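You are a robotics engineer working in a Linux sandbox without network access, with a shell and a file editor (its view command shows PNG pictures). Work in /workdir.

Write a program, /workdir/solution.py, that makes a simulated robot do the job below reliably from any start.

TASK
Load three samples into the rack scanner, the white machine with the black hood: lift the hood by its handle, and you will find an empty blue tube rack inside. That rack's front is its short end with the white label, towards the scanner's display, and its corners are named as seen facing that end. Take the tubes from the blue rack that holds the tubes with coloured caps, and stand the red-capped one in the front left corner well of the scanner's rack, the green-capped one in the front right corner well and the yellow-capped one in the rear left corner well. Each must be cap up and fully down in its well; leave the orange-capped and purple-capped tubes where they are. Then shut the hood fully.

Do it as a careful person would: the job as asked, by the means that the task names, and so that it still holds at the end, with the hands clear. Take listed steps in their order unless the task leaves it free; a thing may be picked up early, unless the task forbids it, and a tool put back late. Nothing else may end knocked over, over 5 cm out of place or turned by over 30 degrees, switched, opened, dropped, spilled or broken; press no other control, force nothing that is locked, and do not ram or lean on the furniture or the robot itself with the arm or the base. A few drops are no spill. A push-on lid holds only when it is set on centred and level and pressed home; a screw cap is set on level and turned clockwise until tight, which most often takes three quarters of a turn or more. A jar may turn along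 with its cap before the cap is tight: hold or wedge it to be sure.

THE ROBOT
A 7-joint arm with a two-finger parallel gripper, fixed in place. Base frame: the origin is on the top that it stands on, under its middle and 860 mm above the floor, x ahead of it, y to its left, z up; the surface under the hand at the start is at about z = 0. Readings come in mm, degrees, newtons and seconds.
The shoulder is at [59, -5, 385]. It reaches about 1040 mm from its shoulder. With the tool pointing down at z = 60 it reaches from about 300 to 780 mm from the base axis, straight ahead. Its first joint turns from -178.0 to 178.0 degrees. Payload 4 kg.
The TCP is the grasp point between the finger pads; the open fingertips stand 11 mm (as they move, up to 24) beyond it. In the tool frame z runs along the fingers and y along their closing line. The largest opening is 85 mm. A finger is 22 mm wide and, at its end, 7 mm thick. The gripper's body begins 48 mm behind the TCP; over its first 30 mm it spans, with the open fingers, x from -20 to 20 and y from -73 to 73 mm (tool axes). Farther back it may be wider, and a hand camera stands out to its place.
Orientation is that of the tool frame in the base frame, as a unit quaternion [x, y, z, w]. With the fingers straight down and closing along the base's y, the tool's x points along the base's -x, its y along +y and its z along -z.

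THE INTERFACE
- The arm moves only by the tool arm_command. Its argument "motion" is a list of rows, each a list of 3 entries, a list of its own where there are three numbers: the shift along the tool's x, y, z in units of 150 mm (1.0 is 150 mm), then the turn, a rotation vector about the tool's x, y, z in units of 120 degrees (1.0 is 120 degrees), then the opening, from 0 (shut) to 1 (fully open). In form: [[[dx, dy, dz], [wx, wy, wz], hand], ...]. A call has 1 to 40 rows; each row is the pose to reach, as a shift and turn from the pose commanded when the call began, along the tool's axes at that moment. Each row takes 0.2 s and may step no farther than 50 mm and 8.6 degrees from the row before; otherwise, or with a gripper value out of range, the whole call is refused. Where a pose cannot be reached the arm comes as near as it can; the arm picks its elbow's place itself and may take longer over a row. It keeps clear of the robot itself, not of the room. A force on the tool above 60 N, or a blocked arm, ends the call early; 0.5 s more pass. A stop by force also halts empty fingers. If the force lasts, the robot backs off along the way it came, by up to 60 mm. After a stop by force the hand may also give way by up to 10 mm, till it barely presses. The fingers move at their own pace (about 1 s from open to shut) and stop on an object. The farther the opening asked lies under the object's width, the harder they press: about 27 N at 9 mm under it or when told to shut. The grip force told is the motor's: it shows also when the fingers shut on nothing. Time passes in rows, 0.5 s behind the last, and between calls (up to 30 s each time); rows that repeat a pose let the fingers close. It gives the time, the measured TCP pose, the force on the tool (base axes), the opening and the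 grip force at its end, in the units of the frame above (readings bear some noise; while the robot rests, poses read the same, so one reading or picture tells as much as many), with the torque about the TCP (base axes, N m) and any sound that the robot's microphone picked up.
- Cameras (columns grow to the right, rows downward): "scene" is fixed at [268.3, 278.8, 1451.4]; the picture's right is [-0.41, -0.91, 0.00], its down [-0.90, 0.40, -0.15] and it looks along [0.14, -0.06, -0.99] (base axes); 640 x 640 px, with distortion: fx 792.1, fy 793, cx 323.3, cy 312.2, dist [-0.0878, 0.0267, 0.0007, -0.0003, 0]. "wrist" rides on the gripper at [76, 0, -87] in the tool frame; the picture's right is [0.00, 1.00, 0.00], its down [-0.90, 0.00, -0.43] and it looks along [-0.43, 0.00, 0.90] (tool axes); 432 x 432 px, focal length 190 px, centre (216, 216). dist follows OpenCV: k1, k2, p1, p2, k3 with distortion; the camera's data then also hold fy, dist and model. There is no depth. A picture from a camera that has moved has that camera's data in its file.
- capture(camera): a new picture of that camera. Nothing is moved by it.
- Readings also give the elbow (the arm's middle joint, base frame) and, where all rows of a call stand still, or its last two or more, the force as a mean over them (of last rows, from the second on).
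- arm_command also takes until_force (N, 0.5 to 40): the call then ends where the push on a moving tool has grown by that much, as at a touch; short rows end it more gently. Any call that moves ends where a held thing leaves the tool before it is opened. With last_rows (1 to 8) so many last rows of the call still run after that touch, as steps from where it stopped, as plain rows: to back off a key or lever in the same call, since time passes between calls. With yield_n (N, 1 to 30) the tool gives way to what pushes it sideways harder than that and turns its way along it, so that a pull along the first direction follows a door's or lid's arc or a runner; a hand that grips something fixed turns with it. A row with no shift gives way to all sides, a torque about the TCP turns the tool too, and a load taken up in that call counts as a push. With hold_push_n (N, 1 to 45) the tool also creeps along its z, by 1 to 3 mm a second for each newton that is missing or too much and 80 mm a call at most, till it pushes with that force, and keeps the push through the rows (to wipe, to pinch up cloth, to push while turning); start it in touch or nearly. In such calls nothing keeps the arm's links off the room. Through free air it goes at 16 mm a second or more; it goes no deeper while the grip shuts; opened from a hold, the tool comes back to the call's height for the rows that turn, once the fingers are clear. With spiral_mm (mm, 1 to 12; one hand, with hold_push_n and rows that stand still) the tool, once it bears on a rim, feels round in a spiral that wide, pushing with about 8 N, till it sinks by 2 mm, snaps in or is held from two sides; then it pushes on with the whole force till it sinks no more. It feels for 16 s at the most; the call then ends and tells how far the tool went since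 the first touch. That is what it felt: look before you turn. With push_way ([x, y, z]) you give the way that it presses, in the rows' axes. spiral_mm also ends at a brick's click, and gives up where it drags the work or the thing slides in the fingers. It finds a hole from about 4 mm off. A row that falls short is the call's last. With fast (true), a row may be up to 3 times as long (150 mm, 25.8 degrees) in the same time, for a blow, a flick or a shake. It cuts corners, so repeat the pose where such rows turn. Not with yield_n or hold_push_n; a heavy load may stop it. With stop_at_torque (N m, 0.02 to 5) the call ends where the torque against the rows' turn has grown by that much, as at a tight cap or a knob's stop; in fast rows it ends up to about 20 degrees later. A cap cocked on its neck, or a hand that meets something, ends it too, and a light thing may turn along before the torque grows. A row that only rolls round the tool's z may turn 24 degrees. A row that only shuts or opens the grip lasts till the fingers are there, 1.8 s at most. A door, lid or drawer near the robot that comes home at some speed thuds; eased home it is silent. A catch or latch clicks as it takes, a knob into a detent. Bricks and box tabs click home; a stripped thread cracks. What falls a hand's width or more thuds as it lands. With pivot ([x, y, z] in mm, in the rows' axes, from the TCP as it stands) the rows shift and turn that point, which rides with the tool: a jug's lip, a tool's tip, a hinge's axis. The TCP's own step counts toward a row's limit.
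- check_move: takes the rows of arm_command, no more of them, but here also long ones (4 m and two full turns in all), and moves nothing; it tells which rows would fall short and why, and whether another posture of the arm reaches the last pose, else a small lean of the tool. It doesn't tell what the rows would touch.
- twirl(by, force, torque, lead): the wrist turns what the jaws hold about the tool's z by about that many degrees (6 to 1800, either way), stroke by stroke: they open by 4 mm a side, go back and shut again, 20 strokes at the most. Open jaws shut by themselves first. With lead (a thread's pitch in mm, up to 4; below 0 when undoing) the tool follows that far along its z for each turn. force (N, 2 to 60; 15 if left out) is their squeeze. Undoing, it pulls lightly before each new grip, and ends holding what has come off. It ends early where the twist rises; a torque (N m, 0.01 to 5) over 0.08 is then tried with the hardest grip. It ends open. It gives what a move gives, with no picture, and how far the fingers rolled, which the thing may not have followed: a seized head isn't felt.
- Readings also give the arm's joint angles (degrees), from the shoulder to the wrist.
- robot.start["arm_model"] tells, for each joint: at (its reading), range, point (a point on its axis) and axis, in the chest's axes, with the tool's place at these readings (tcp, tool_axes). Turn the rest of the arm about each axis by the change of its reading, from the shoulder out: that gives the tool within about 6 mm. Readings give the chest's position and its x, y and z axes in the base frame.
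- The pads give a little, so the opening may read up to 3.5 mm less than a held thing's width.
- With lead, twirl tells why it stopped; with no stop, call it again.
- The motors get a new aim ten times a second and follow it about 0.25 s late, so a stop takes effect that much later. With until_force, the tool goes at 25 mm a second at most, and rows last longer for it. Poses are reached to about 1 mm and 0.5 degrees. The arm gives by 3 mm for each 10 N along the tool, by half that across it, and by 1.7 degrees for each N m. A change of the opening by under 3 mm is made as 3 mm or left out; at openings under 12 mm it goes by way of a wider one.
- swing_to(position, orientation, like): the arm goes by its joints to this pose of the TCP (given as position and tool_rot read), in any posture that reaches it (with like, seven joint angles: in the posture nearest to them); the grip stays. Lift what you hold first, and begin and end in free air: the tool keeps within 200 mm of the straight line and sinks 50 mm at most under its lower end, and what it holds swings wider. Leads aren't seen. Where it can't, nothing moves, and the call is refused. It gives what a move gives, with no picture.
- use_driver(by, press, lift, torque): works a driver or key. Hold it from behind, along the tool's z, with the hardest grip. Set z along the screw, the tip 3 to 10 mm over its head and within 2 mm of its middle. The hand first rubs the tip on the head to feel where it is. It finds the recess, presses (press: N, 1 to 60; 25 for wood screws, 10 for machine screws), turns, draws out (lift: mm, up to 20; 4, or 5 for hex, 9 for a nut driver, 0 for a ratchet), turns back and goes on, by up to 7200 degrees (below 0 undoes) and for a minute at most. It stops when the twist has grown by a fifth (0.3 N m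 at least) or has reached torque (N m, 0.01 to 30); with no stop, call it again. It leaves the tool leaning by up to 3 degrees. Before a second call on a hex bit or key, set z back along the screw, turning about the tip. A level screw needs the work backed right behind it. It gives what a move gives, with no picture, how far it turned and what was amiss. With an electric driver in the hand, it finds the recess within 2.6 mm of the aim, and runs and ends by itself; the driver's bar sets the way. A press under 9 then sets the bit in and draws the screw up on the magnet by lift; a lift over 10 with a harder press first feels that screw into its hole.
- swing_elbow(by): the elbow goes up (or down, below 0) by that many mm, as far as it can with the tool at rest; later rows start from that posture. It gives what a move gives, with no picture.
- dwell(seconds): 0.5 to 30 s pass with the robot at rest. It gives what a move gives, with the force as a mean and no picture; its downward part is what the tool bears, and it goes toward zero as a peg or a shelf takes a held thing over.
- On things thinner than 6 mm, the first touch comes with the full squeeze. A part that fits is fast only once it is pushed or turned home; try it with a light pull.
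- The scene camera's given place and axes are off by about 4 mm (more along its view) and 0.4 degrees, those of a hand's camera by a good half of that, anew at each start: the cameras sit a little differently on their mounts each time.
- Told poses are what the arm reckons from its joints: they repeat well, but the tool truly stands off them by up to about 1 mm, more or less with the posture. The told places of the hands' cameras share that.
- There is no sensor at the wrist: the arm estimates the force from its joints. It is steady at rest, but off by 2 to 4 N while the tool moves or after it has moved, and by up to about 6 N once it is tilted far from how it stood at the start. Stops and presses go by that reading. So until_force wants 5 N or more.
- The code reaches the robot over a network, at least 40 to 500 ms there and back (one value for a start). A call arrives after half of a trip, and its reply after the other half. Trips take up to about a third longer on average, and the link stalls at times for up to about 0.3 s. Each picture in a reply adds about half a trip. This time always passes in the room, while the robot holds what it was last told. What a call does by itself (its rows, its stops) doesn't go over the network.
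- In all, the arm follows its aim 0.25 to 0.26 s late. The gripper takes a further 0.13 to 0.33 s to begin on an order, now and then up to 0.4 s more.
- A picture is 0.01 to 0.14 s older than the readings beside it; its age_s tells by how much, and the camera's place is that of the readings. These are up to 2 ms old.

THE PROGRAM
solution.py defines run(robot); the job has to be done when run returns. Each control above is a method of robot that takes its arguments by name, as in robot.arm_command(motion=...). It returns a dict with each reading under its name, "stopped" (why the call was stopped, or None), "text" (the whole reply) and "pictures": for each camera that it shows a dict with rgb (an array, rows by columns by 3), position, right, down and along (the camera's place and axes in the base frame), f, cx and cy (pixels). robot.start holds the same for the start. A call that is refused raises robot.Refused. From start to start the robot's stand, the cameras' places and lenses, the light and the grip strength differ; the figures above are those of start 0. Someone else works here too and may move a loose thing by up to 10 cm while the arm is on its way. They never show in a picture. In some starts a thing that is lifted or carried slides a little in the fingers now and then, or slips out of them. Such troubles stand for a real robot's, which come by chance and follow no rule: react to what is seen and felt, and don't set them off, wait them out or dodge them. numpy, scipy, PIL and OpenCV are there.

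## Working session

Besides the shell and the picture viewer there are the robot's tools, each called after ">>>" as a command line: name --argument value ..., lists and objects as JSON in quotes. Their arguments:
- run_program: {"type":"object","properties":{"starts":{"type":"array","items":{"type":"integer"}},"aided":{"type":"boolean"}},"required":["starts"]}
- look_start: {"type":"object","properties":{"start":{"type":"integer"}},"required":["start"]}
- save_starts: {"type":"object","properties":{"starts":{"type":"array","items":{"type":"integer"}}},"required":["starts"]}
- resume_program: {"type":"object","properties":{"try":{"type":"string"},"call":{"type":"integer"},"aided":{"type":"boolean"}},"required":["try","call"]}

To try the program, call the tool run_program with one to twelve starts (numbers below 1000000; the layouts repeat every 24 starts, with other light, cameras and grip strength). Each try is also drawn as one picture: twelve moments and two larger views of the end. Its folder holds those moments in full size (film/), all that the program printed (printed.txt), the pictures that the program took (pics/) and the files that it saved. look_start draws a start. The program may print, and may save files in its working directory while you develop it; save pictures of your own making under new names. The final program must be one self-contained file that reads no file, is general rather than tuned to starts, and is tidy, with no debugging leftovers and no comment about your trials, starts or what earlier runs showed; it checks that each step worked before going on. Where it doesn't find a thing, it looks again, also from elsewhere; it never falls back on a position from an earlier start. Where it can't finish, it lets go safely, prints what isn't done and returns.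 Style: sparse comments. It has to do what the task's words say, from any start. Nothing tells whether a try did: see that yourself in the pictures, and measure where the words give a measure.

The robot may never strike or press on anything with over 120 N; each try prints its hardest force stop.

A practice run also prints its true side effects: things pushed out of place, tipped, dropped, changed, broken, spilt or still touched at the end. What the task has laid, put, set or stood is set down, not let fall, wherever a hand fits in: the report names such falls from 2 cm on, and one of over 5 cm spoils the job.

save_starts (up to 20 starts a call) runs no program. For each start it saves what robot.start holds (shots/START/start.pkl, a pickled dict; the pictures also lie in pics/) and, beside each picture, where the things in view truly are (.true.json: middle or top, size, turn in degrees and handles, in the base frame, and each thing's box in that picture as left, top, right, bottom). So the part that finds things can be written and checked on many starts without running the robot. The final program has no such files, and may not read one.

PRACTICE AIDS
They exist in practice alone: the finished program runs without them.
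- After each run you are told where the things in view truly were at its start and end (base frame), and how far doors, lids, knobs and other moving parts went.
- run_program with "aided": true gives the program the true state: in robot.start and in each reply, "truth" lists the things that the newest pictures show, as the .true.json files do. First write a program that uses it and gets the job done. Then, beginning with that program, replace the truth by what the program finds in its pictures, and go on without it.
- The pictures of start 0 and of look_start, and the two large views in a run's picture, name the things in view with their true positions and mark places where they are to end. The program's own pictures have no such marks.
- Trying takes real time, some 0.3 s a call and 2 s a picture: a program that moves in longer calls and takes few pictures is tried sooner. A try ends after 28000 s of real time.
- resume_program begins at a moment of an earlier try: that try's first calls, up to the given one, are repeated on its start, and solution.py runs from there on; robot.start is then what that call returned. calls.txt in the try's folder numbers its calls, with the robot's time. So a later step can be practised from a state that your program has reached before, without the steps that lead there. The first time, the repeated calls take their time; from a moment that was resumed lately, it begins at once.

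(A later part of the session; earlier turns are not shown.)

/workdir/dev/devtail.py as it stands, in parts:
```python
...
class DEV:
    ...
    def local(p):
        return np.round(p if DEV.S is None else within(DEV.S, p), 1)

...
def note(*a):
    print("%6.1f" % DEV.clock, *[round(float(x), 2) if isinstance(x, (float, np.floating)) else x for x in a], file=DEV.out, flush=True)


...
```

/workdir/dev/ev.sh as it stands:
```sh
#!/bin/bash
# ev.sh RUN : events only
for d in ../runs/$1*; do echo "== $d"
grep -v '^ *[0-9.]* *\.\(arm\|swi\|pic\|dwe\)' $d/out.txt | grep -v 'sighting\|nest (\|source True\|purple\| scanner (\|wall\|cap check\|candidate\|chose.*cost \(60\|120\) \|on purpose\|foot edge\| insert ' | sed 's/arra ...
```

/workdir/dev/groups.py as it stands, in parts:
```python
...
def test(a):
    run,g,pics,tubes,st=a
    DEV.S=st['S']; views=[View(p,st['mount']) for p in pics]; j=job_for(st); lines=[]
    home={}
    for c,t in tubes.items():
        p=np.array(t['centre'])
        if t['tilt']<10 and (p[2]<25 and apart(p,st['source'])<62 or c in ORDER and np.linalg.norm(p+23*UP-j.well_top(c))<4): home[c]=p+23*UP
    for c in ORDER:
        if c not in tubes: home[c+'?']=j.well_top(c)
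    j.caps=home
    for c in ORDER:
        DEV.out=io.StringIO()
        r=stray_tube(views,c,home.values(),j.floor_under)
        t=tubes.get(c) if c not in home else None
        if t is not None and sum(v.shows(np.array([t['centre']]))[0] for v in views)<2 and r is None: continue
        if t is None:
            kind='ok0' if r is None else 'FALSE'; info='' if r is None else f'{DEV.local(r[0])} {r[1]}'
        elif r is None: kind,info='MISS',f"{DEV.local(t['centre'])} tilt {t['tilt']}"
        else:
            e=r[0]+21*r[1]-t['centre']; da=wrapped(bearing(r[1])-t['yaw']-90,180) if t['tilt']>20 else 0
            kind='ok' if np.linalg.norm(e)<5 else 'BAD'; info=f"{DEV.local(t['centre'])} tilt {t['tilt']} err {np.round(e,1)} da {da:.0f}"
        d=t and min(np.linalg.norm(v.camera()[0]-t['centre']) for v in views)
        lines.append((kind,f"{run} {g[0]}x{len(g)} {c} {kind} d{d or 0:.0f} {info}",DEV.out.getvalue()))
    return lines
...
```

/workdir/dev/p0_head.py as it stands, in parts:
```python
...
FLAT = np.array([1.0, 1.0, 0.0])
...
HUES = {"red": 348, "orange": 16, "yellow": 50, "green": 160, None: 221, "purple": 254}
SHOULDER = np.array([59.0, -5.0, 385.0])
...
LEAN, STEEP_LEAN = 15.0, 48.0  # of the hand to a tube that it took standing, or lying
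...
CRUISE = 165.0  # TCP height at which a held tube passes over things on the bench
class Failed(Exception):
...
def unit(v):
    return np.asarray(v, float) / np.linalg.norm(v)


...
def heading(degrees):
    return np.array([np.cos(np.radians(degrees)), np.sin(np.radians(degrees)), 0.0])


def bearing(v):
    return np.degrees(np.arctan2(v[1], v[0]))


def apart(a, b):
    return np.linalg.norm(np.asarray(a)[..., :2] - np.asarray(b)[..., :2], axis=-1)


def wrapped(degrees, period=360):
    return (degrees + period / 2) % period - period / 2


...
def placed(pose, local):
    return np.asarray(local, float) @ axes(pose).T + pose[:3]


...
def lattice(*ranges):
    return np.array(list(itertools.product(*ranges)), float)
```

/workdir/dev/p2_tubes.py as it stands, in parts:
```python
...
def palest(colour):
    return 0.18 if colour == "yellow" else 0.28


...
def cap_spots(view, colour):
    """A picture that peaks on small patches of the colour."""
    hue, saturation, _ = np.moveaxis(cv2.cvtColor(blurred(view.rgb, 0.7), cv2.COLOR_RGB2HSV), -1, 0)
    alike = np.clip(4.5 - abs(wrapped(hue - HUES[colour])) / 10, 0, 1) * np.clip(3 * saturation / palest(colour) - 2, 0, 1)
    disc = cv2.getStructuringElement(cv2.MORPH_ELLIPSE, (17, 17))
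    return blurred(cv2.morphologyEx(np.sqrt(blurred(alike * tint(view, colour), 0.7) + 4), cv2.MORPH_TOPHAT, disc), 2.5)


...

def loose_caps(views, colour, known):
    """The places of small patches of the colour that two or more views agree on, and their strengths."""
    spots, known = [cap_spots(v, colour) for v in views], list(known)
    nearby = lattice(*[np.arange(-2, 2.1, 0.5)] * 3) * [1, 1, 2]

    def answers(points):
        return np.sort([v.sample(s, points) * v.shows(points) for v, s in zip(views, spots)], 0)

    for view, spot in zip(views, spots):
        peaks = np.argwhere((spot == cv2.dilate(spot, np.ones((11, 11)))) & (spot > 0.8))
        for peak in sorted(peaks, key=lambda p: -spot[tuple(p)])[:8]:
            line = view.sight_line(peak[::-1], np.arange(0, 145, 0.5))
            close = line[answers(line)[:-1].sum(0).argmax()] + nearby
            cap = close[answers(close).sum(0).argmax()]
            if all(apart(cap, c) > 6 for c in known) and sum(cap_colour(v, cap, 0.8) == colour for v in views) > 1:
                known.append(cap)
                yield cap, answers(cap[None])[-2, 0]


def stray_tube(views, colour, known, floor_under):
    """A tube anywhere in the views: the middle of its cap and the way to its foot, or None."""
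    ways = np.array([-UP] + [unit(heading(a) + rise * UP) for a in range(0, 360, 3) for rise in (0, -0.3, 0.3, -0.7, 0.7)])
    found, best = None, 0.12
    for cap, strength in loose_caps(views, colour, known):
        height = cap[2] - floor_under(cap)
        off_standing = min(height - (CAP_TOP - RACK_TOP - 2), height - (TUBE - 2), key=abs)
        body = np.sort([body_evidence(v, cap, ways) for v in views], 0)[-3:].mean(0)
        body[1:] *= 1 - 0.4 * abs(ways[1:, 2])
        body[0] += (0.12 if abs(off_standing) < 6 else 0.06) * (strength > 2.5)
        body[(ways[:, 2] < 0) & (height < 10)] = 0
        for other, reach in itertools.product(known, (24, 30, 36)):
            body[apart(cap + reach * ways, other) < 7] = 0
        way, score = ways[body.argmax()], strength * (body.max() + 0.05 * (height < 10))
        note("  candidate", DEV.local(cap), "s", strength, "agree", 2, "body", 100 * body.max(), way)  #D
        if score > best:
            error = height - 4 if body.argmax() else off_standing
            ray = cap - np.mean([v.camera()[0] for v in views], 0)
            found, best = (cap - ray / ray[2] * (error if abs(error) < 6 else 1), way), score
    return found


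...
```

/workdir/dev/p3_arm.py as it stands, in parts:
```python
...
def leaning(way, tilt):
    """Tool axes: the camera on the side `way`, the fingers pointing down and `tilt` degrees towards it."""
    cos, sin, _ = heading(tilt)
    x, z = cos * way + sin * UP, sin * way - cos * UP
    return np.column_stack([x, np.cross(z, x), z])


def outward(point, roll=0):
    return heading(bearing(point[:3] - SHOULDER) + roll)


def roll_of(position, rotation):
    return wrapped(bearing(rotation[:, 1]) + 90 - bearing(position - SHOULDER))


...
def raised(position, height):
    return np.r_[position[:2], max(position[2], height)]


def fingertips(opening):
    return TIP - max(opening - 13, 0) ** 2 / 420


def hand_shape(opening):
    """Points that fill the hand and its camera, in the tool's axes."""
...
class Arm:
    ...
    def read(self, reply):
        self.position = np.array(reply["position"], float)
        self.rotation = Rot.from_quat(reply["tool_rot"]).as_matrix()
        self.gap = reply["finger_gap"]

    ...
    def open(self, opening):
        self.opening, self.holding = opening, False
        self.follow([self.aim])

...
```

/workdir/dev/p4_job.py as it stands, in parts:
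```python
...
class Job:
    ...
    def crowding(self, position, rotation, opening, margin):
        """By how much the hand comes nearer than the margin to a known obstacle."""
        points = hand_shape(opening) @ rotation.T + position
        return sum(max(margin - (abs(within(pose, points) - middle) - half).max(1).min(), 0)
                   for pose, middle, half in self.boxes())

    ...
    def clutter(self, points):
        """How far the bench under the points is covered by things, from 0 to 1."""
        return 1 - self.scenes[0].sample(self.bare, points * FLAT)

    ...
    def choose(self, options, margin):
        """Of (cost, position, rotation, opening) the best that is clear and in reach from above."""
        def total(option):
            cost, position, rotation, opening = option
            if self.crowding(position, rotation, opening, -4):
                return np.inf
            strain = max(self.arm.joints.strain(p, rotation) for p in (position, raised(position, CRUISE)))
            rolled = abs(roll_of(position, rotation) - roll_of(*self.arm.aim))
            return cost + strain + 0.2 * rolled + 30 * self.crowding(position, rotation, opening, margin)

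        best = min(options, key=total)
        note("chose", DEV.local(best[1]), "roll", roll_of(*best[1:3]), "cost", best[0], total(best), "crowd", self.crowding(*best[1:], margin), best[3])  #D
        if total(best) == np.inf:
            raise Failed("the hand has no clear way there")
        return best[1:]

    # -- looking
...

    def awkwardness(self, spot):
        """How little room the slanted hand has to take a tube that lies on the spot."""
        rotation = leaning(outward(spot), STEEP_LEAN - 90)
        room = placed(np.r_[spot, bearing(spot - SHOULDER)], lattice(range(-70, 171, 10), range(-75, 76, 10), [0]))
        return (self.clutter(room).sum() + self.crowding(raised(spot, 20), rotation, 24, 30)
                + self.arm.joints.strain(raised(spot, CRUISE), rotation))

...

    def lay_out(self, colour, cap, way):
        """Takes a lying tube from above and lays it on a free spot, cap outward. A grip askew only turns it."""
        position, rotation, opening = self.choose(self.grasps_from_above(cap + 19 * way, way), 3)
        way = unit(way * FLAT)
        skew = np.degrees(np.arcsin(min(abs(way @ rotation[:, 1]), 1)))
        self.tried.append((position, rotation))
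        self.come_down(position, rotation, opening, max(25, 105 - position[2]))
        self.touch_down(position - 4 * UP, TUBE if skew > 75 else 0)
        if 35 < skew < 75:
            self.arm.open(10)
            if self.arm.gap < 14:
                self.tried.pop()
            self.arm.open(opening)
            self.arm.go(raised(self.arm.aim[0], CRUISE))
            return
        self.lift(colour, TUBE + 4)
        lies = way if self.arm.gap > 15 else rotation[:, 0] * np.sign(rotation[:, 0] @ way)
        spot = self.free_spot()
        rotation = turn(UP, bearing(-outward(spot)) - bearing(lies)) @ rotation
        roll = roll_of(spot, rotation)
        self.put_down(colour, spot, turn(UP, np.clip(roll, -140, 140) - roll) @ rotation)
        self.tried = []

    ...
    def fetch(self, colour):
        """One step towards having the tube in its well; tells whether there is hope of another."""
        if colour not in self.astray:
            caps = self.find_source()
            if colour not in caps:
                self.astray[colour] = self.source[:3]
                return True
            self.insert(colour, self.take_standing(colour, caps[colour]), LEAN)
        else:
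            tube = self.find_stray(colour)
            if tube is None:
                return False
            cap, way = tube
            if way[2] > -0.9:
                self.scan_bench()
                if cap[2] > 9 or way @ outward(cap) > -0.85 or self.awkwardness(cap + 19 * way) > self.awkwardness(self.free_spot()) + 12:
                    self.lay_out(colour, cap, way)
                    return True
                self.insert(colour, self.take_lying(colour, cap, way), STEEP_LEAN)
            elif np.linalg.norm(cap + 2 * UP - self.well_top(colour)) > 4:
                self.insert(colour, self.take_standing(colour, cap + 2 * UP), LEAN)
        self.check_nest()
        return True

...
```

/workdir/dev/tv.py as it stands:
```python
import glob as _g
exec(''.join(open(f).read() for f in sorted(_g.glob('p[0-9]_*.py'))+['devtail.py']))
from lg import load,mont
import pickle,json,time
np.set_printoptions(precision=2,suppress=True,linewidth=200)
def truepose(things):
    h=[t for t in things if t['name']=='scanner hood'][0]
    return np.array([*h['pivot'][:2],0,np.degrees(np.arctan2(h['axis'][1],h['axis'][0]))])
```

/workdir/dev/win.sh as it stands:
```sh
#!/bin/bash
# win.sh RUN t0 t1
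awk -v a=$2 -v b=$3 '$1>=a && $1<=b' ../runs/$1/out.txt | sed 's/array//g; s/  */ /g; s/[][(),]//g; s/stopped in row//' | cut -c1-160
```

```bash
cd /workdir/dev; ./ev.sh 016_start5 | cut -c1-105 | sed -n 37,75p | grep -v 'poke\|None';  ./win.sh 016_start5 286 313 | grep 'pic\|cand'; ./win.sh 016_start8 127 162 | grep 'pic\|cand'; ./win.sh 016_start3 340 348;  ./win.sh 016_start3 583 591; python crops.py 016_start5 016_start8 016_start6
```

```text
 566.6 chose -345.3 -41.8 27.7 roll -71.96 cost 27.29 43.35 crowd 0 18.0
 580.8 touch down 0.66
 635.5 stray -278.9 245.2 4.  -0.6 -0.8 0.  'true' -300.5 242.5 4.  138.0 89
 655.9 touch down 0.25
 702.0 chose -429.6 -37.8 52.9 roll -110.73 cost 0 50.61 crowd 1.43 16
 725.6 DROP yellow edge  4.2 93.6 162.3
 752.2 stray -26.1 91.1 138.9 -0. -0. -1. 'true' -25.5 90.5 118.  -2.0 0
 752.2 chose -30.1 93.5 150.3 roll -20.14 cost 0 0.42 crowd 0 16
 809.5 stray -163.2 97.3 4.   0.6 -0.8 0.  'true' -166.2 75.7 4.  42.0 89
 809.5 chose -165.2 78.4 27.7 roll -80.62 cost 93.86 95.86 crowd 0 18.0
 819.6 touch down 46.46
 819.6 TROUBLE the hand met something on its way down -165.3 78.2 70.2
 847.1 stray -163.3 97.1 4.   0.6 -0.8 0.  'true' -166.2 75.7 4.  42.0 89
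 847.1 chose -164.8 83.2 27.7 roll -81.16 cost 293.55 294.25 crowd 0 18.0
 856.9 touch down 46.36
 856.9 TROUBLE the hand met something on its way down -165.1 83.5 70.1
 884.7 stray -163.2 97.1 4.   0.7 -0.7 0.  'true' -166.2 75.7 4.  42.0 89
 884.7 chose -160.3 87.3 27.1 roll -98.72 cost 445.88 448.7 crowd 0 30.44
 894.8 touch down 46.42
 894.8 TROUBLE the hand met something on its way down -160. 87.5 69.5
1095.5 stray -163.4 97.1 4.   0.7 -0.7 0.  'true' -166.2 75.7 4.  42.0 89
1095.5 chose -148.2 78. 26.5 roll -165.41 cost 534.85 593.26 crowd 0 53.53
1112.9 touch down 0.55
1118.3 TROUBLE the fingers did not get hold of it -148.7 78. 25.3
 293.1 .pic 49 wrist
 295.4 .pic 50 wrist
 297.8 .pic 51 wrist
 300.2 .pic 52 wrist
 300.2 candidate -163.3 97.5 6.5 s 1.34 agree 2 body 14.72  0.6 -0.8 0. 
 305.5 .pic 53 wrist
 307.7 .pic 54 wrist
 310.2 .pic 55 wrist
 312.6 .pic 56 wrist
 312.6 candidate -163.2 97.5 5.  s 0.9 agree 2 body 8.14  0.7 -0.7 0. 
 134.1 .pic 13 wrist
 136.1 .pic 14 wrist
 138.3 .pic 15 wrist
 140.5 .pic 16 wrist
 157.4 .pic 17 wrist
 159.5 .pic 18 wrist
 161.7 .pic 19 wrist
 340.1 .arm 162 14 -249.8 -40.8 24.2 F 0.2 1.4 2.1 g 16.8 9 54 0 107 1 18 -25  10: TOUCH 
 340.1 touch down 0.46
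 341.3 .arm 163 3 -249.7 -40.5 25.  F 0.5 -0.2 1.1 g 16.8 9 54 0 108 1 18 -25 
 342.8 .arm 164 1 -249.7 -40.5 25.  F 0.6 -0.2 1.1 g 7.7 9 54 0 108 1 18 -25 
 345.5 .arm 165 10 -250. -40.8 165.1 F 1.2 1.6 0.8 g 7.7 9 36 0 106 0 37 -24 
 347.9 .arm 166 16 -251.9 79. 165.1 F 1.0 0.5 1.6 g 0.0 19 32 -7 117 7 31 -18  6: the held thing left the tool; the commanded pose is now the measured one thud 
 347.9 TROUBLE it slipped out of the fingers -251.9 79. 165.1
 583.6 .arm 302 3 -254.3 254.6 26.6 F 1.2 0.6 0.4 g 17.5 58 52 4 118 8 17 -150 
 585.1 .arm 303 1 -254.3 254.6 26.6 F 1.2 0.5 0.4 g 8.0 58 52 4 118 8 17 -150 
 587.7 .arm 304 9 -254.7 254.8 165.4 F 1.5 0.0 0.0 g 7.7 56 32 1 116 8 38 -148 
 589.4 .arm 305 3 -254.6 254.6 164.7 F 1.4 -0.1 -0.1 g 7.7 56 32 1 116 7 38 -149 
 591.0 .arm 306 8 -253.9 254.4 77.8 F 1.7 1.5 1.1 g 0.0 57 45 3 118 7 24 -150  6: the held thing left the tool; the commanded pose is now the measured one thud 
 591.0 TROUBLE it slipped out of the fingers -253.9 254.4 77.8
33
```

View /workdir/dev/z.png

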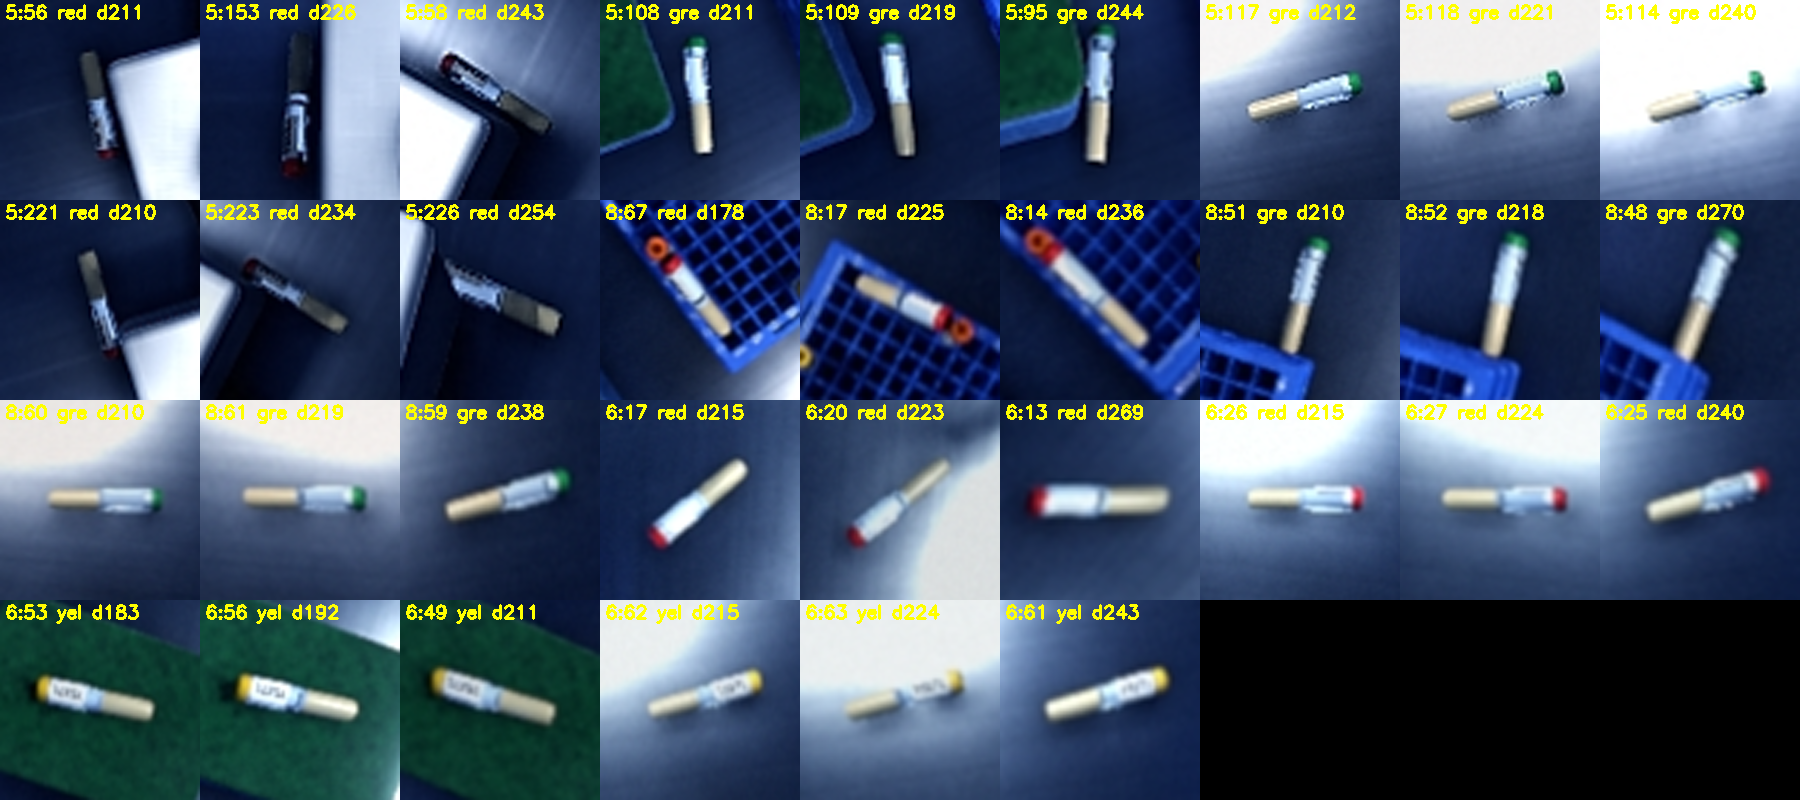

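```bash
cd /workdir/dev; python - <<'E'
s=open('p2_tubes.py').read()
s=s.replace('''    alike = np.clip(4.5 - abs(wrapped(hue - HUES[colour])) / 10, 0, 1) * np.clip(3 * saturation / palest(colour) - 2, 0, 1)
''','''    off = {name: abs(wrapped(hue - HUES[name])) for name in (colour, "orange")}
    alike = (off[colour] < np.minimum(off["orange"], 40)) * np.clip(3 * saturation / palest(colour) - 2, 0, 1)
''')
s=s.replace("def loose_caps(views, colour, known):","def loose_caps(views, colour):").replace("for v in views], list(known)","for v in views], []").replace("loose_caps(views, colour, known)","loose_caps(views, colour)")
s=s.replace("found, best = None, 0.12","found, best = None, 0.07").replace("(spot > 0.8)","(spot > 0.6)")
open('p2_tubes.py','w').write(s)

s=open('p4_job.py').read()
a=s.index("    def awkwardness"); b=s.index("    def lay_out")
s=s[:a]+'''    def awkwardness(self, spot, way):
        """How little room the slanted hand has to take a tube that lies on the spot."""
        rotation = leaning(-way, STEEP_LEAN - 90)
        room = placed(np.r_[spot, bearing(-way)], lattice(range(-70, 171, 10), range(-75, 76, 10), [0]))
        return (self.clutter(room).sum() + self.crowding(raised(spot, 20), rotation, 24, 30)
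                + self.arm.joints.strain(raised(spot, CRUISE), rotation))

    def free_spot(self):
        spots = [SHOULDER * FLAT + r * outward(self.nest, a) for r in range(360, 441, 20) for a in range(-45, 46, 3)]
        return min(spots, key=lambda s: self.awkwardness(s, -outward(s)) + 0.02 * apart(s, self.nest) + 0.05 * apart(s, SHOULDER))

    def lies_ready(self, cap, way):
        spot = self.free_spot()
        return (cap[2] < 9 and way @ outward(cap) < -0.8
                and self.awkwardness(cap + 19 * way, unit(way * FLAT)) < self.awkwardness(spot, -outward(spot)) + 12)

    def grasps_from_above(self, middle, way):
        """Options for a lying tube: across it, askew or by its ends. Every other try reckons with a wall beside it."""
        tried = [(p, r) for p, r in self.tried if apart(p, middle) < 25]
        beside = lattice(range(10, 50, 5), range(-20, 21, 10), [0])
        wall = max(self.scanner[3] + np.arange(0, 360, 90), key=lambda a: self.clutter(placed(np.r_[middle, a], beside)).sum())
        skews = 0, 20, -20, 90, wrapped(wall - bearing(way), 180), wrapped(wall + 90 - bearing(way), 180)
        for skew, flip, tilt, shift in itertools.product(skews, (0, 180), (0, 4, -4, 8, -8, 20, -20), (0, 5, -5, 10, -10)):
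            if abs(tilt) > 10 and abs(skew) > 35:
                continue
            rotation = leaning(heading(bearing(-way) + skew + flip), tilt)
            opening = np.interp(abs(skew), (0, 45, 90), (18, 46, 54))
            position = middle - rotation @ (shift, 0, fingertips(opening))
            points = hand_shape(opening) @ rotation.T + position
            heights = points[:, 2] - points[:, 2].min()
            position[2] += middle[2] - points[:, 2].min()
            cost = min(2 * abs(skew), 80) + flip / 3 + 3 * abs(tilt) + 3 * abs(shift)
            cost += 120 * sum(apart(p, position) < 3 and abs(r[:, 1] @ rotation[:, 1]) > 0.98 for p, r in tried)
            if middle[2] < 15:
                cost += self.clutter(points) @ np.interp(heights, (20, 40, 70), (0.5, 0.1, 0))
                beyond = ((points[heights < 55] - middle) @ heading(wall)).max() - 21 * abs(way @ heading(wall))
                cost += 50 * max(beyond - 1.5, 0) * (len(tried) % 2)
            yield cost, position, rotation, opening

'''+s[b:]
s=s.replace("if cap[2] > 9 or way @ outward(cap) > -0.85 or self.awkwardness(cap + 19 * way) > self.awkwardness(self.free_spot()) + 12:","if not self.lies_ready(cap, way):")
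s=s.replace("np.clip(roll, -140, 140)","np.clip(roll, -150, 150)")
s=s.replace('''        def total(option):
            cost, position, rotation, opening = option
            if self.crowding(position, rotation, opening, -4):
                return np.inf
            strain = max(self.arm.joints.strain(p, rotation) for p in (position, raised(position, CRUISE)))
            rolled = abs(roll_of(position, rotation) - roll_of(*self.arm.aim))
            return cost + strain + 0.2 * rolled + 30 * self.crowding(position, rotation, opening, margin)

        best = min(options, key=total)
        note("chose", DEV.local(best[1]), "roll", roll_of(*best[1:3]), "cost", best[0], total(best), "crowd", self.crowding(*best[1:], margin), best[3])  #D
        if total(best) == np.inf:
            raise Failed("the hand has no clear way there")
        return best[1:]
''','''        best, least = None, np.inf
        for cost, position, rotation, opening in sorted(options, key=lambda option: option[0]):
            if cost < least and not self.crowding(position, rotation, opening, -4):
                first = cost  #D
                cost += 0.2 * abs(roll_of(position, rotation) - roll_of(*self.arm.aim))
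                cost += 30 * self.crowding(position, rotation, opening, margin)
                cost += max(self.arm.joints.strain(p, rotation) for p in (position, raised(position, CRUISE)))
                if cost < least:
                    best, least = (position, rotation, opening), cost
                    own = first  #D
        if best is None:
            raise Failed("the hand has no clear way there")
        note("chose", DEV.local(best[0]), "roll", roll_of(*best[:2]), "cost", own, least, "crowd", self.crowding(*best, margin), best[2], "tilt", np.degrees(np.arcsin(best[1][2, 0])))  #D
        return best
''')
open('p4_job.py','w').write(s)
s=open('groups.py').read()
s=s.replace("        DEV.out=io.StringIO()\n","        DEV.out=io.StringIO()\n        if c in home or c not in tubes:\n            r=stray_tube(views,c,home.values(),j.floor_under)\n            if r is not None and min(apart(r[0],h) for h in [*home.values(),*placed(st['source'],[(31.5,49.5,0),(-31.5,49.5,0),(-4.5,49.5,0)])])<12: continue\n")
open('groups.py','w').write(s)
E
python groups.py MISS,BAD,FALSE 014 015 016 | cut -c1-110
```

```text
014_start0 80x4 red MISS d347 [-79.9 105.4   4. ] tilt 89
014_start0 102x4 red BAD d278 [-79.9 105.4   4. ] tilt 89 err [-2.9  0.4  6. ] da -9
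014_start1 22x4 red MISS d318 [-147.  158.    4.] tilt 89
014_start1 52x4 red BAD d275 [-147.  158.    4.] tilt 89 err [-245.9 -266.6   32.5] da 18
014_start1 61x3 red MISS d251 [-147.  158.    4.] tilt 89
014_start1 136x4 red FALSE d0 [-399.8  -85.1   52. ] [ 0.21 -0.98  0.  ]
014_start1 149x4 green BAD d346 [-110.   74.    4.] tilt 89 err [-272.  -151.1   13. ] da 78
014_start1 164x4 green BAD d304 [-110.   74.    4.] tilt 89 err [-2.  -4.6  0. ] da -90
014_start8 55x4 green FALSE d0 [-333.6  -44.    27.5] [0. 1. 0.]
014_start8 59x4 red BAD d247 [-157.7   55.9    4. ] tilt 89 err [ -49.8 -279.2   34.5] da -83
014_start8 59x4 green FALSE d0 [-334.4  -47.6   30.5] [-0.1   0.95 -0.29]
014_start8 64x4 green FALSE d0 [-281.9  -47.3   29. ] [-0.94 -0.2  -0.29]
014_start8 68x4 green FALSE d0 [-292.1  -47.4   28.5] [-0.95 -0.15 -0.29]
014_start8 73x4 green FALSE d0 [-305.5  -51.6   25. ] [-0.82  0.   -0.57]
014_start8 77x4 green FALSE d0 [-304.9  -50.    27.5] [-0.82  0.   -0.57]
014_start8 82x4 green FALSE d0 [-300.3  -53.    25. ] [-0.95 -0.15 -0.29]
015_start0 35x3 green MISS d328 [  40.3 -139.3    4. ] tilt 89
015_start0 38x4 green MISS d309 [  40.3 -139.3    4. ] tilt 89
015_start0 49x4 green MISS d395 [  40.3 -139.3    4. ] tilt 89
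015_start0 57x3 green MISS d340 [  40.3 -139.3    4. ] tilt 89
015_start0 106x3 green MISS d340 [  40.3 -139.3    4. ] tilt 89
015_start1 74x4 green FALSE d0 [-316.8  -64.9    4. ] [-0.21 -0.98  0.  ]
015_start2 70x4 green FALSE d0 [-332.2  -44.4   28.5] [-0.89 -0.34 -0.29]
016_start3 17x4 yellow FALSE d0 [ -0.7  98.2 103. ] [-0.16  0.99  0.  ]
016_start3 35x4 red FALSE d0 [-420.9 -106.     9.5] [-0.81 -0.59  0.  ]
016_start3 39x4 yellow FALSE d0 [-255.8  -29.5    4. ] [ 0.05 -0.96  0.29]
016_start3 57x4 yellow FALSE d0 [-262.8  244.3    3. ] [-0. -0. -1.]
016_start3 61x4 yellow FALSE d0 [-261.7  246.7    4. ] [-0.8   0.52  0.29]
016_start3 66x4 yellow FALSE d0 [-266.   240.9    4. ] [1. 0. 0.]
016_start3 70x4 yellow FALSE d0 [-263.7  244.     4. ] [-0.84  0.54  0.  ]
016_start3 75x4 yellow FALSE d0 [-264.9  243.2    4. ] [-0.05  1.    0.  ]
016_start3 79x4 yellow FALSE d0 [-264.2  243.5    4. ] [-0.05  1.    0.  ]
016_start3 84x4 yellow FALSE d0 [-286.8  267.7    4. ] [ 0.71 -0.41  0.57]
016_start3 88x4 yellow FALSE d0 [-287.   268.6    4. ] [ 0.61 -0.55  0.57]
016_start3 93x4 green BAD d232 [-257.4  254.6    4. ] tilt 89 err [ 1.1 -1.2  5. ] da -87
016_start5 22x4 green FALSE d0 [-294.  -65.    4.] [-0.25  0.93  0.29]
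016_start5 31x4 green FALSE d0 [-305.9  -66.8    1. ] [-0. -0. -1.]
016_start5 57x4 red MISS d232 [-166.2   75.7    4. ] tilt 89
016_start5 61x4 red MISS d257 [-166.2   75.7    4. ] tilt 89
016_start5 72x4 red MISS d272 [-166.2   75.7    4. ] tilt 89
016_start5 87x3 red MISS d274 [-166.2   75.7    4. ] tilt 89
016_start5 90x3 red BAD d358 [-166.2   75.7    4. ] tilt 89 err [ 4.4 20.   6. ] da 57
016_start5 104x4 red BAD d252 [-166.2   75.7    4. ] tilt 89 err [ -32.8 -287.3   34. ] da 27
016_start5 113x4 red MISS d272 [-166.2   75.7    4. ] tilt 89
016_start5 147x4 green FALSE d0 [-19.1 140.4 102.9] [-0.64 -0.52  0.57]
016_start5 156x4 green FALSE d0 [-18.8 139.8 102.9] [-0.66 -0.48  0.57]
016_start5 173x4 red MISS d232 [-166.2   75.7    4. ] tilt 89
016_start5 177x4 red MISS d257 [-166.2   75.7    4. ] tilt 89
016_start5 188x4 red MISS d271 [-166.2   75.7    4. ] tilt 89
016_start5 203x3 red MISS d274 [-166.2   75.7    4. ] tilt 89
016_start5 206x3 red BAD d358 [-166.2   75.7    4. ] tilt 89 err [ 4.4 19.9  6. ] da 57
016_start5 218x4 red MISS d210 [-168.3   52.3    4. ] tilt 89
016_start5 222x4 red MISS d230 [-168.3   52.3    4. ] tilt 89
016_start5 226x4 red MISS d253 [-168.3   52.3    4. ] tilt 89
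016_start5 255x4 red MISS d231 [-168.3   52.3    4. ] tilt 89
016_start5 259x4 red MISS d253 [-168.3   52.3    4. ] tilt 89
016_start5 274x4 red MISS d232 [-168.3   52.3    4. ] tilt 89
016_start5 282x3 red MISS d263 [-168.3   52.3    4. ] tilt 89
016_start6 49x4 green FALSE d0 [-312.8 -131.2   32. ] [-0.52  0.64  0.57]
016_start6 53x4 green FALSE d0 [-332.5 -101.    31.5] [0.75 0.33 0.57]
016_start8 13x4 yellow FALSE d0 [-400.   -51.4   28.4] [ 0.54 -0.84  0.  ]
016_start8 51x4 red BAD d186 [-399.5  -60.1   35. ] tilt 56 err [-4.4  1.8 13.5] da 41
016_start8 81x4 red BAD d228 [-399.5  -60.1   35. ] tilt 56 err [-2.4  3.   6.5] da 31
016_start8 81x4 yellow FALSE d0 [-400.4  -51.5   28.4] [-0.98 -0.21  0.  ]
016_start8 85x3 yellow FALSE d0 [-399.9  -51.    28.4] [ 0.87 -0.5   0.  ]
Counter({'ok0': 428, 'ok': 195, 'FALSE': 30, 'MISS': 24, 'BAD': 11})
```

```bash
cd /workdir/dev && wc -l p*.py && cat p0_head.py p2_tubes.py
```

```text
   79 p0_head.py
  239 p1_vision.py
  119 p2_tubes.py
  186 p3_arm.py
  542 p4_job.py
 1165 total
"""Opens the rack scanner, stands three colour-capped tubes in its rack and shuts it."""
import contextlib
import itertools

import cv2
import numpy as np
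from scipy.ndimage import gaussian_filter1d, map_coordinates
from scipy.optimize import least_squares
from scipy.spatial.transform import Rotation as Rot

UP = np.array([0.0, 0.0, 1.0])
FLAT = np.array([1.0, 1.0, 0.0])

# Sizes in mm. A pose is (x, y, z, yaw in degrees); a rack's lies under its middle.
PITCH, RACK_TOP, WELL_DEPTH, TUBE, CAP_TOP = 9.0, 25.0, 23.0, 42.0, 44.0
WELLS = np.array([[(i - 3.5) * PITCH, (j - 5.5) * PITCH, 0] for i in range(8) for j in range(12)])

# The scanner's pose lies under its hinge: x to the left as one faces it, y to its front.
DECK_TOP, HOOD_TOP, HOOD_OPEN = 72.0, 131.0, 100.0
HINGE = np.array([0.0, 0.0, 80.0])
HANDLE = np.array([0.0, 194.0, 110.0])
NEST = np.array([0.0, 90.0, 74.0])
ORDER = {"red": (31.5, 49.5, 0), "green": (-31.5, 49.5, 0), "yellow": (31.5, -49.5, 0)}
HUES = {"red": 348, "orange": 16, "yellow": 50, "green": 160, None: 221, "purple": 254}

SHOULDER = np.array([59.0, -5.0, 385.0])
TIP, WRIST = 23.8, 310.0  # from the TCP on to the shut fingertips and back to the wrist
LEAN, STEEP_LEAN = 15.0, 48.0  # of the hand to a tube that it took standing, or lying
ROLLS = range(-135, 136, 15)
CRUISE = 165.0  # TCP height at which a held tube passes over things on the bench


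class Failed(Exception):
    pass


class Slipped(Failed):
    pass


def unit(v):
    return np.asarray(v, float) / np.linalg.norm(v)


def turn(axis, degrees):
    return Rot.from_rotvec(unit(axis) * np.radians(degrees)).as_matrix()


def heading(degrees):
    return np.array([np.cos(np.radians(degrees)), np.sin(np.radians(degrees)), 0.0])


def bearing(v):
    return np.degrees(np.arctan2(v[1], v[0]))


def apart(a, b):
    return np.linalg.norm(np.asarray(a)[..., :2] - np.asarray(b)[..., :2], axis=-1)


def wrapped(degrees, period=360):
    return (degrees + period / 2) % period - period / 2


def axes(pose):
    return np.column_stack([heading(pose[3]), heading(pose[3] + 90), UP])


def placed(pose, local):
    return np.asarray(local, float) @ axes(pose).T + pose[:3]


def within(pose, points):
    return (np.asarray(points, float) - pose[:3]) @ axes(pose)


def lattice(*ranges):
    return np.array(list(itertools.product(*ranges)), float)



def cap_colour(view, top, reach=1.9):
    rgb = view.sample(view.rgb, top + reach * lattice((-1, 0, 1), (-1, 0, 1), [0])).mean(0)
    hue, saturation, value = cv2.cvtColor(np.float32([[rgb]]), cv2.COLOR_RGB2HSV)[0, 0]
    name = min(HUES, key=lambda n: abs(wrapped(hue - HUES[n])))
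    return name if saturation > palest(name) and value > 8 else None


def palest(colour):
    return 0.18 if colour == "yellow" else 0.28


def tint(view, colour):
    """A picture that is bright on such a cap and near zero on all that is blue, grey or white."""
    r, g, b = np.moveaxis(view.rgb, -1, 0)
    if colour == "green":
        return np.maximum(g - np.maximum(0.68 * r + 0.32 * b, r), 0)
    return np.maximum(r - np.maximum(g, 0.7 * b) if colour == "red" else np.minimum(r, g) - b, 0)


def caps_in(view, rack):
    """The tops of the caps in a rack, by colour."""
    tops = placed(rack, WELLS + CAP_TOP * UP)
    tops = tops[view.shows(tops)]
    r, g, b = view.sample(blurred(view.rgb, 1.5), tops).T
    vivid = abs(g - 0.68 * r - 0.32 * b) + np.maximum(r - b, 0)
    caps = {cap_colour(view, top): top for top in tops[np.argsort(vivid)]}
    caps.pop(None, None)
    return caps


def cap_is_at(view, colour, top):
    weights, points = view.plan(tint(view, colour), top - UP, 8, 0.5)
    points = points[weights > 0.4 * weights.max()]
    note("cap check", colour, cap_colour(view, top), len(points) and points.mean(0) - top)  #D
    return cap_colour(view, top) == colour and len(points) > 0 and apart(points.mean(0), top) < 3.2


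def foot_offset(view, foot, way):
    """How far along `way` the held tube's foot is seen from where it should be, over a blue rack."""
    steps = np.arange(-4, 14, 0.1)
    strip = foot + steps[:, None, None] * way + np.linspace(-1, 1, 3)[:, None] * np.cross(UP, way)
    fall = -10 * gaussian_filter1d(view.sample(view.rgb, strip)[..., 0].mean(1), 6, order=1, mode="nearest")
    note("foot edge", steps[fall.argmax()], fall.max())  #D
    return steps[fall.argmax()] - 2.6 if fall.max() > 6 else 0.0


def cap_spots(view, colour):
    """A picture that peaks on small patches of the colour."""
    hue, saturation, _ = np.moveaxis(cv2.cvtColor(blurred(view.rgb, 0.7), cv2.COLOR_RGB2HSV), -1, 0)
    off = {name: abs(wrapped(hue - HUES[name])) for name in (colour, "orange")}
    alike = (off[colour] < np.minimum(off["orange"], 40)) * np.clip(3 * saturation / palest(colour) - 2, 0, 1)
    disc = cv2.getStructuringElement(cv2.MORPH_ELLIPSE, (17, 17))
    return blurred(cv2.morphologyEx(np.sqrt(blurred(alike * tint(view, colour), 0.7) + 4), cv2.MORPH_TOPHAT, disc), 2.5)


def body_evidence(view, cap, ways):
    """For each way from the cap, how well a thin strip lies there: first unlike its sides, then warmer."""
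    line = cap + np.r_[7:18:2.5, 24:37:2.0][:, None, None] * ways
    aside = np.cross(ways, line - view.camera()[0])
    aside /= np.linalg.norm(aside, axis=-1, keepdims=True) + 1e-9
    left, middle, right = (np.log(view.sample(view.soft, line + d * aside) + 15) for d in (-7, 0, 7))
    left, right = middle - left, middle - right
    unlike = np.sqrt(np.maximum((left * right).sum(-1), 0))[:5]
    warmer = np.maximum(np.minimum(left @ (1, 0, -1), right @ (1, 0, -1)), 0)[5:] * view.shows(line[5:])
    warm = np.clip((middle[5:] - middle[:5].mean(0)) @ (1, 0, -1), 0, None)
    return np.sqrt(np.minimum(warmer, warm)).mean(0) ** 2 * np.minimum(np.sqrt(unlike / 0.4), 1).mean(0)


def loose_caps(views, colour):
    """The places of small patches of the colour that two or more views agree on, and their strengths."""
    spots, known = [cap_spots(v, colour) for v in views], []
    nearby = lattice(*[np.arange(-2, 2.1, 0.5)] * 3) * [1, 1, 2]

    def answers(points):
        return np.sort([v.sample(s, points) * v.shows(points) for v, s in zip(views, spots)], 0)

    for view, spot in zip(views, spots):
        peaks = np.argwhere((spot == cv2.dilate(spot, np.ones((11, 11)))) & (spot > 0.6))
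        for peak in sorted(peaks, key=lambda p: -spot[tuple(p)])[:8]:
            line = view.sight_line(peak[::-1], np.arange(0, 145, 0.5))
            close = line[answers(line)[:-1].sum(0).argmax()] + nearby
            cap = close[answers(close).sum(0).argmax()]
            if all(apart(cap, c) > 6 for c in known) and sum(cap_colour(v, cap, 0.8) == colour for v in views) > 1:
                known.append(cap)
                yield cap, answers(cap[None])[-2, 0]


def stray_tube(views, colour, known, floor_under):
    """A tube anywhere in the views: the middle of its cap and the way to its foot, or None."""
    ways = np.array([-UP] + [unit(heading(a) + rise * UP) for a in range(0, 360, 3) for rise in (0, -0.3, 0.3, -0.7, 0.7)])
    found, best = None, 0.07
    for cap, strength in loose_caps(views, colour):
        height = cap[2] - floor_under(cap)
        off_standing = min(height - (CAP_TOP - RACK_TOP - 2), height - (TUBE - 2), key=abs)
        body = np.sort([body_evidence(v, cap, ways) for v in views], 0)[-3:].mean(0)
        body[1:] *= 1 - 0.4 * abs(ways[1:, 2])
        body[0] += (0.12 if abs(off_standing) < 6 else 0.06) * (strength > 2.5)
        body[(ways[:, 2] < 0) & (height < 10)] = 0
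        for other, reach in itertools.product(known, (24, 30, 36)):
            body[apart(cap + reach * ways, other) < 7] = 0
        way, score = ways[body.argmax()], strength * (body.max() + 0.05 * (height < 10))
        note("  candidate", DEV.local(cap), "s", strength, "agree", 2, "body", 100 * body.max(), way)  #D
        if score > best:
            error = height - 4 if body.argmax() else off_standing
            ray = cap - np.mean([v.camera()[0] for v in views], 0)
            found, best = (cap - ray / ray[2] * (error if abs(error) < 6 else 1), way), score
    return found


def bare_bench(view, seeds):
    """A mask of the smooth stretch of the picture on which most of the seeds lie."""
    slope = np.hypot(*np.gradient(blurred(np.sqrt(view.rgb + 10), 1.3), axis=(0, 1))).max(2)
    _, labels = cv2.connectedComponents(cv2.erode(np.uint8(slope < 0.2), np.ones((3, 3))), connectivity=4)
    u, v = view.pixels(seeds[view.shows(seeds)]).astype(int).T
    bench = labels == 1 + np.bincount(labels[v, u], minlength=2)[1:].argmax()
    thin = int(16 * view.focal[0] / view.camera()[0][2]) | 1
    return np.float32(cv2.morphologyEx(cv2.dilate(np.uint8(bench), np.ones((5, 5))), cv2.MORPH_CLOSE, np.ones((thin, thin))))
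```

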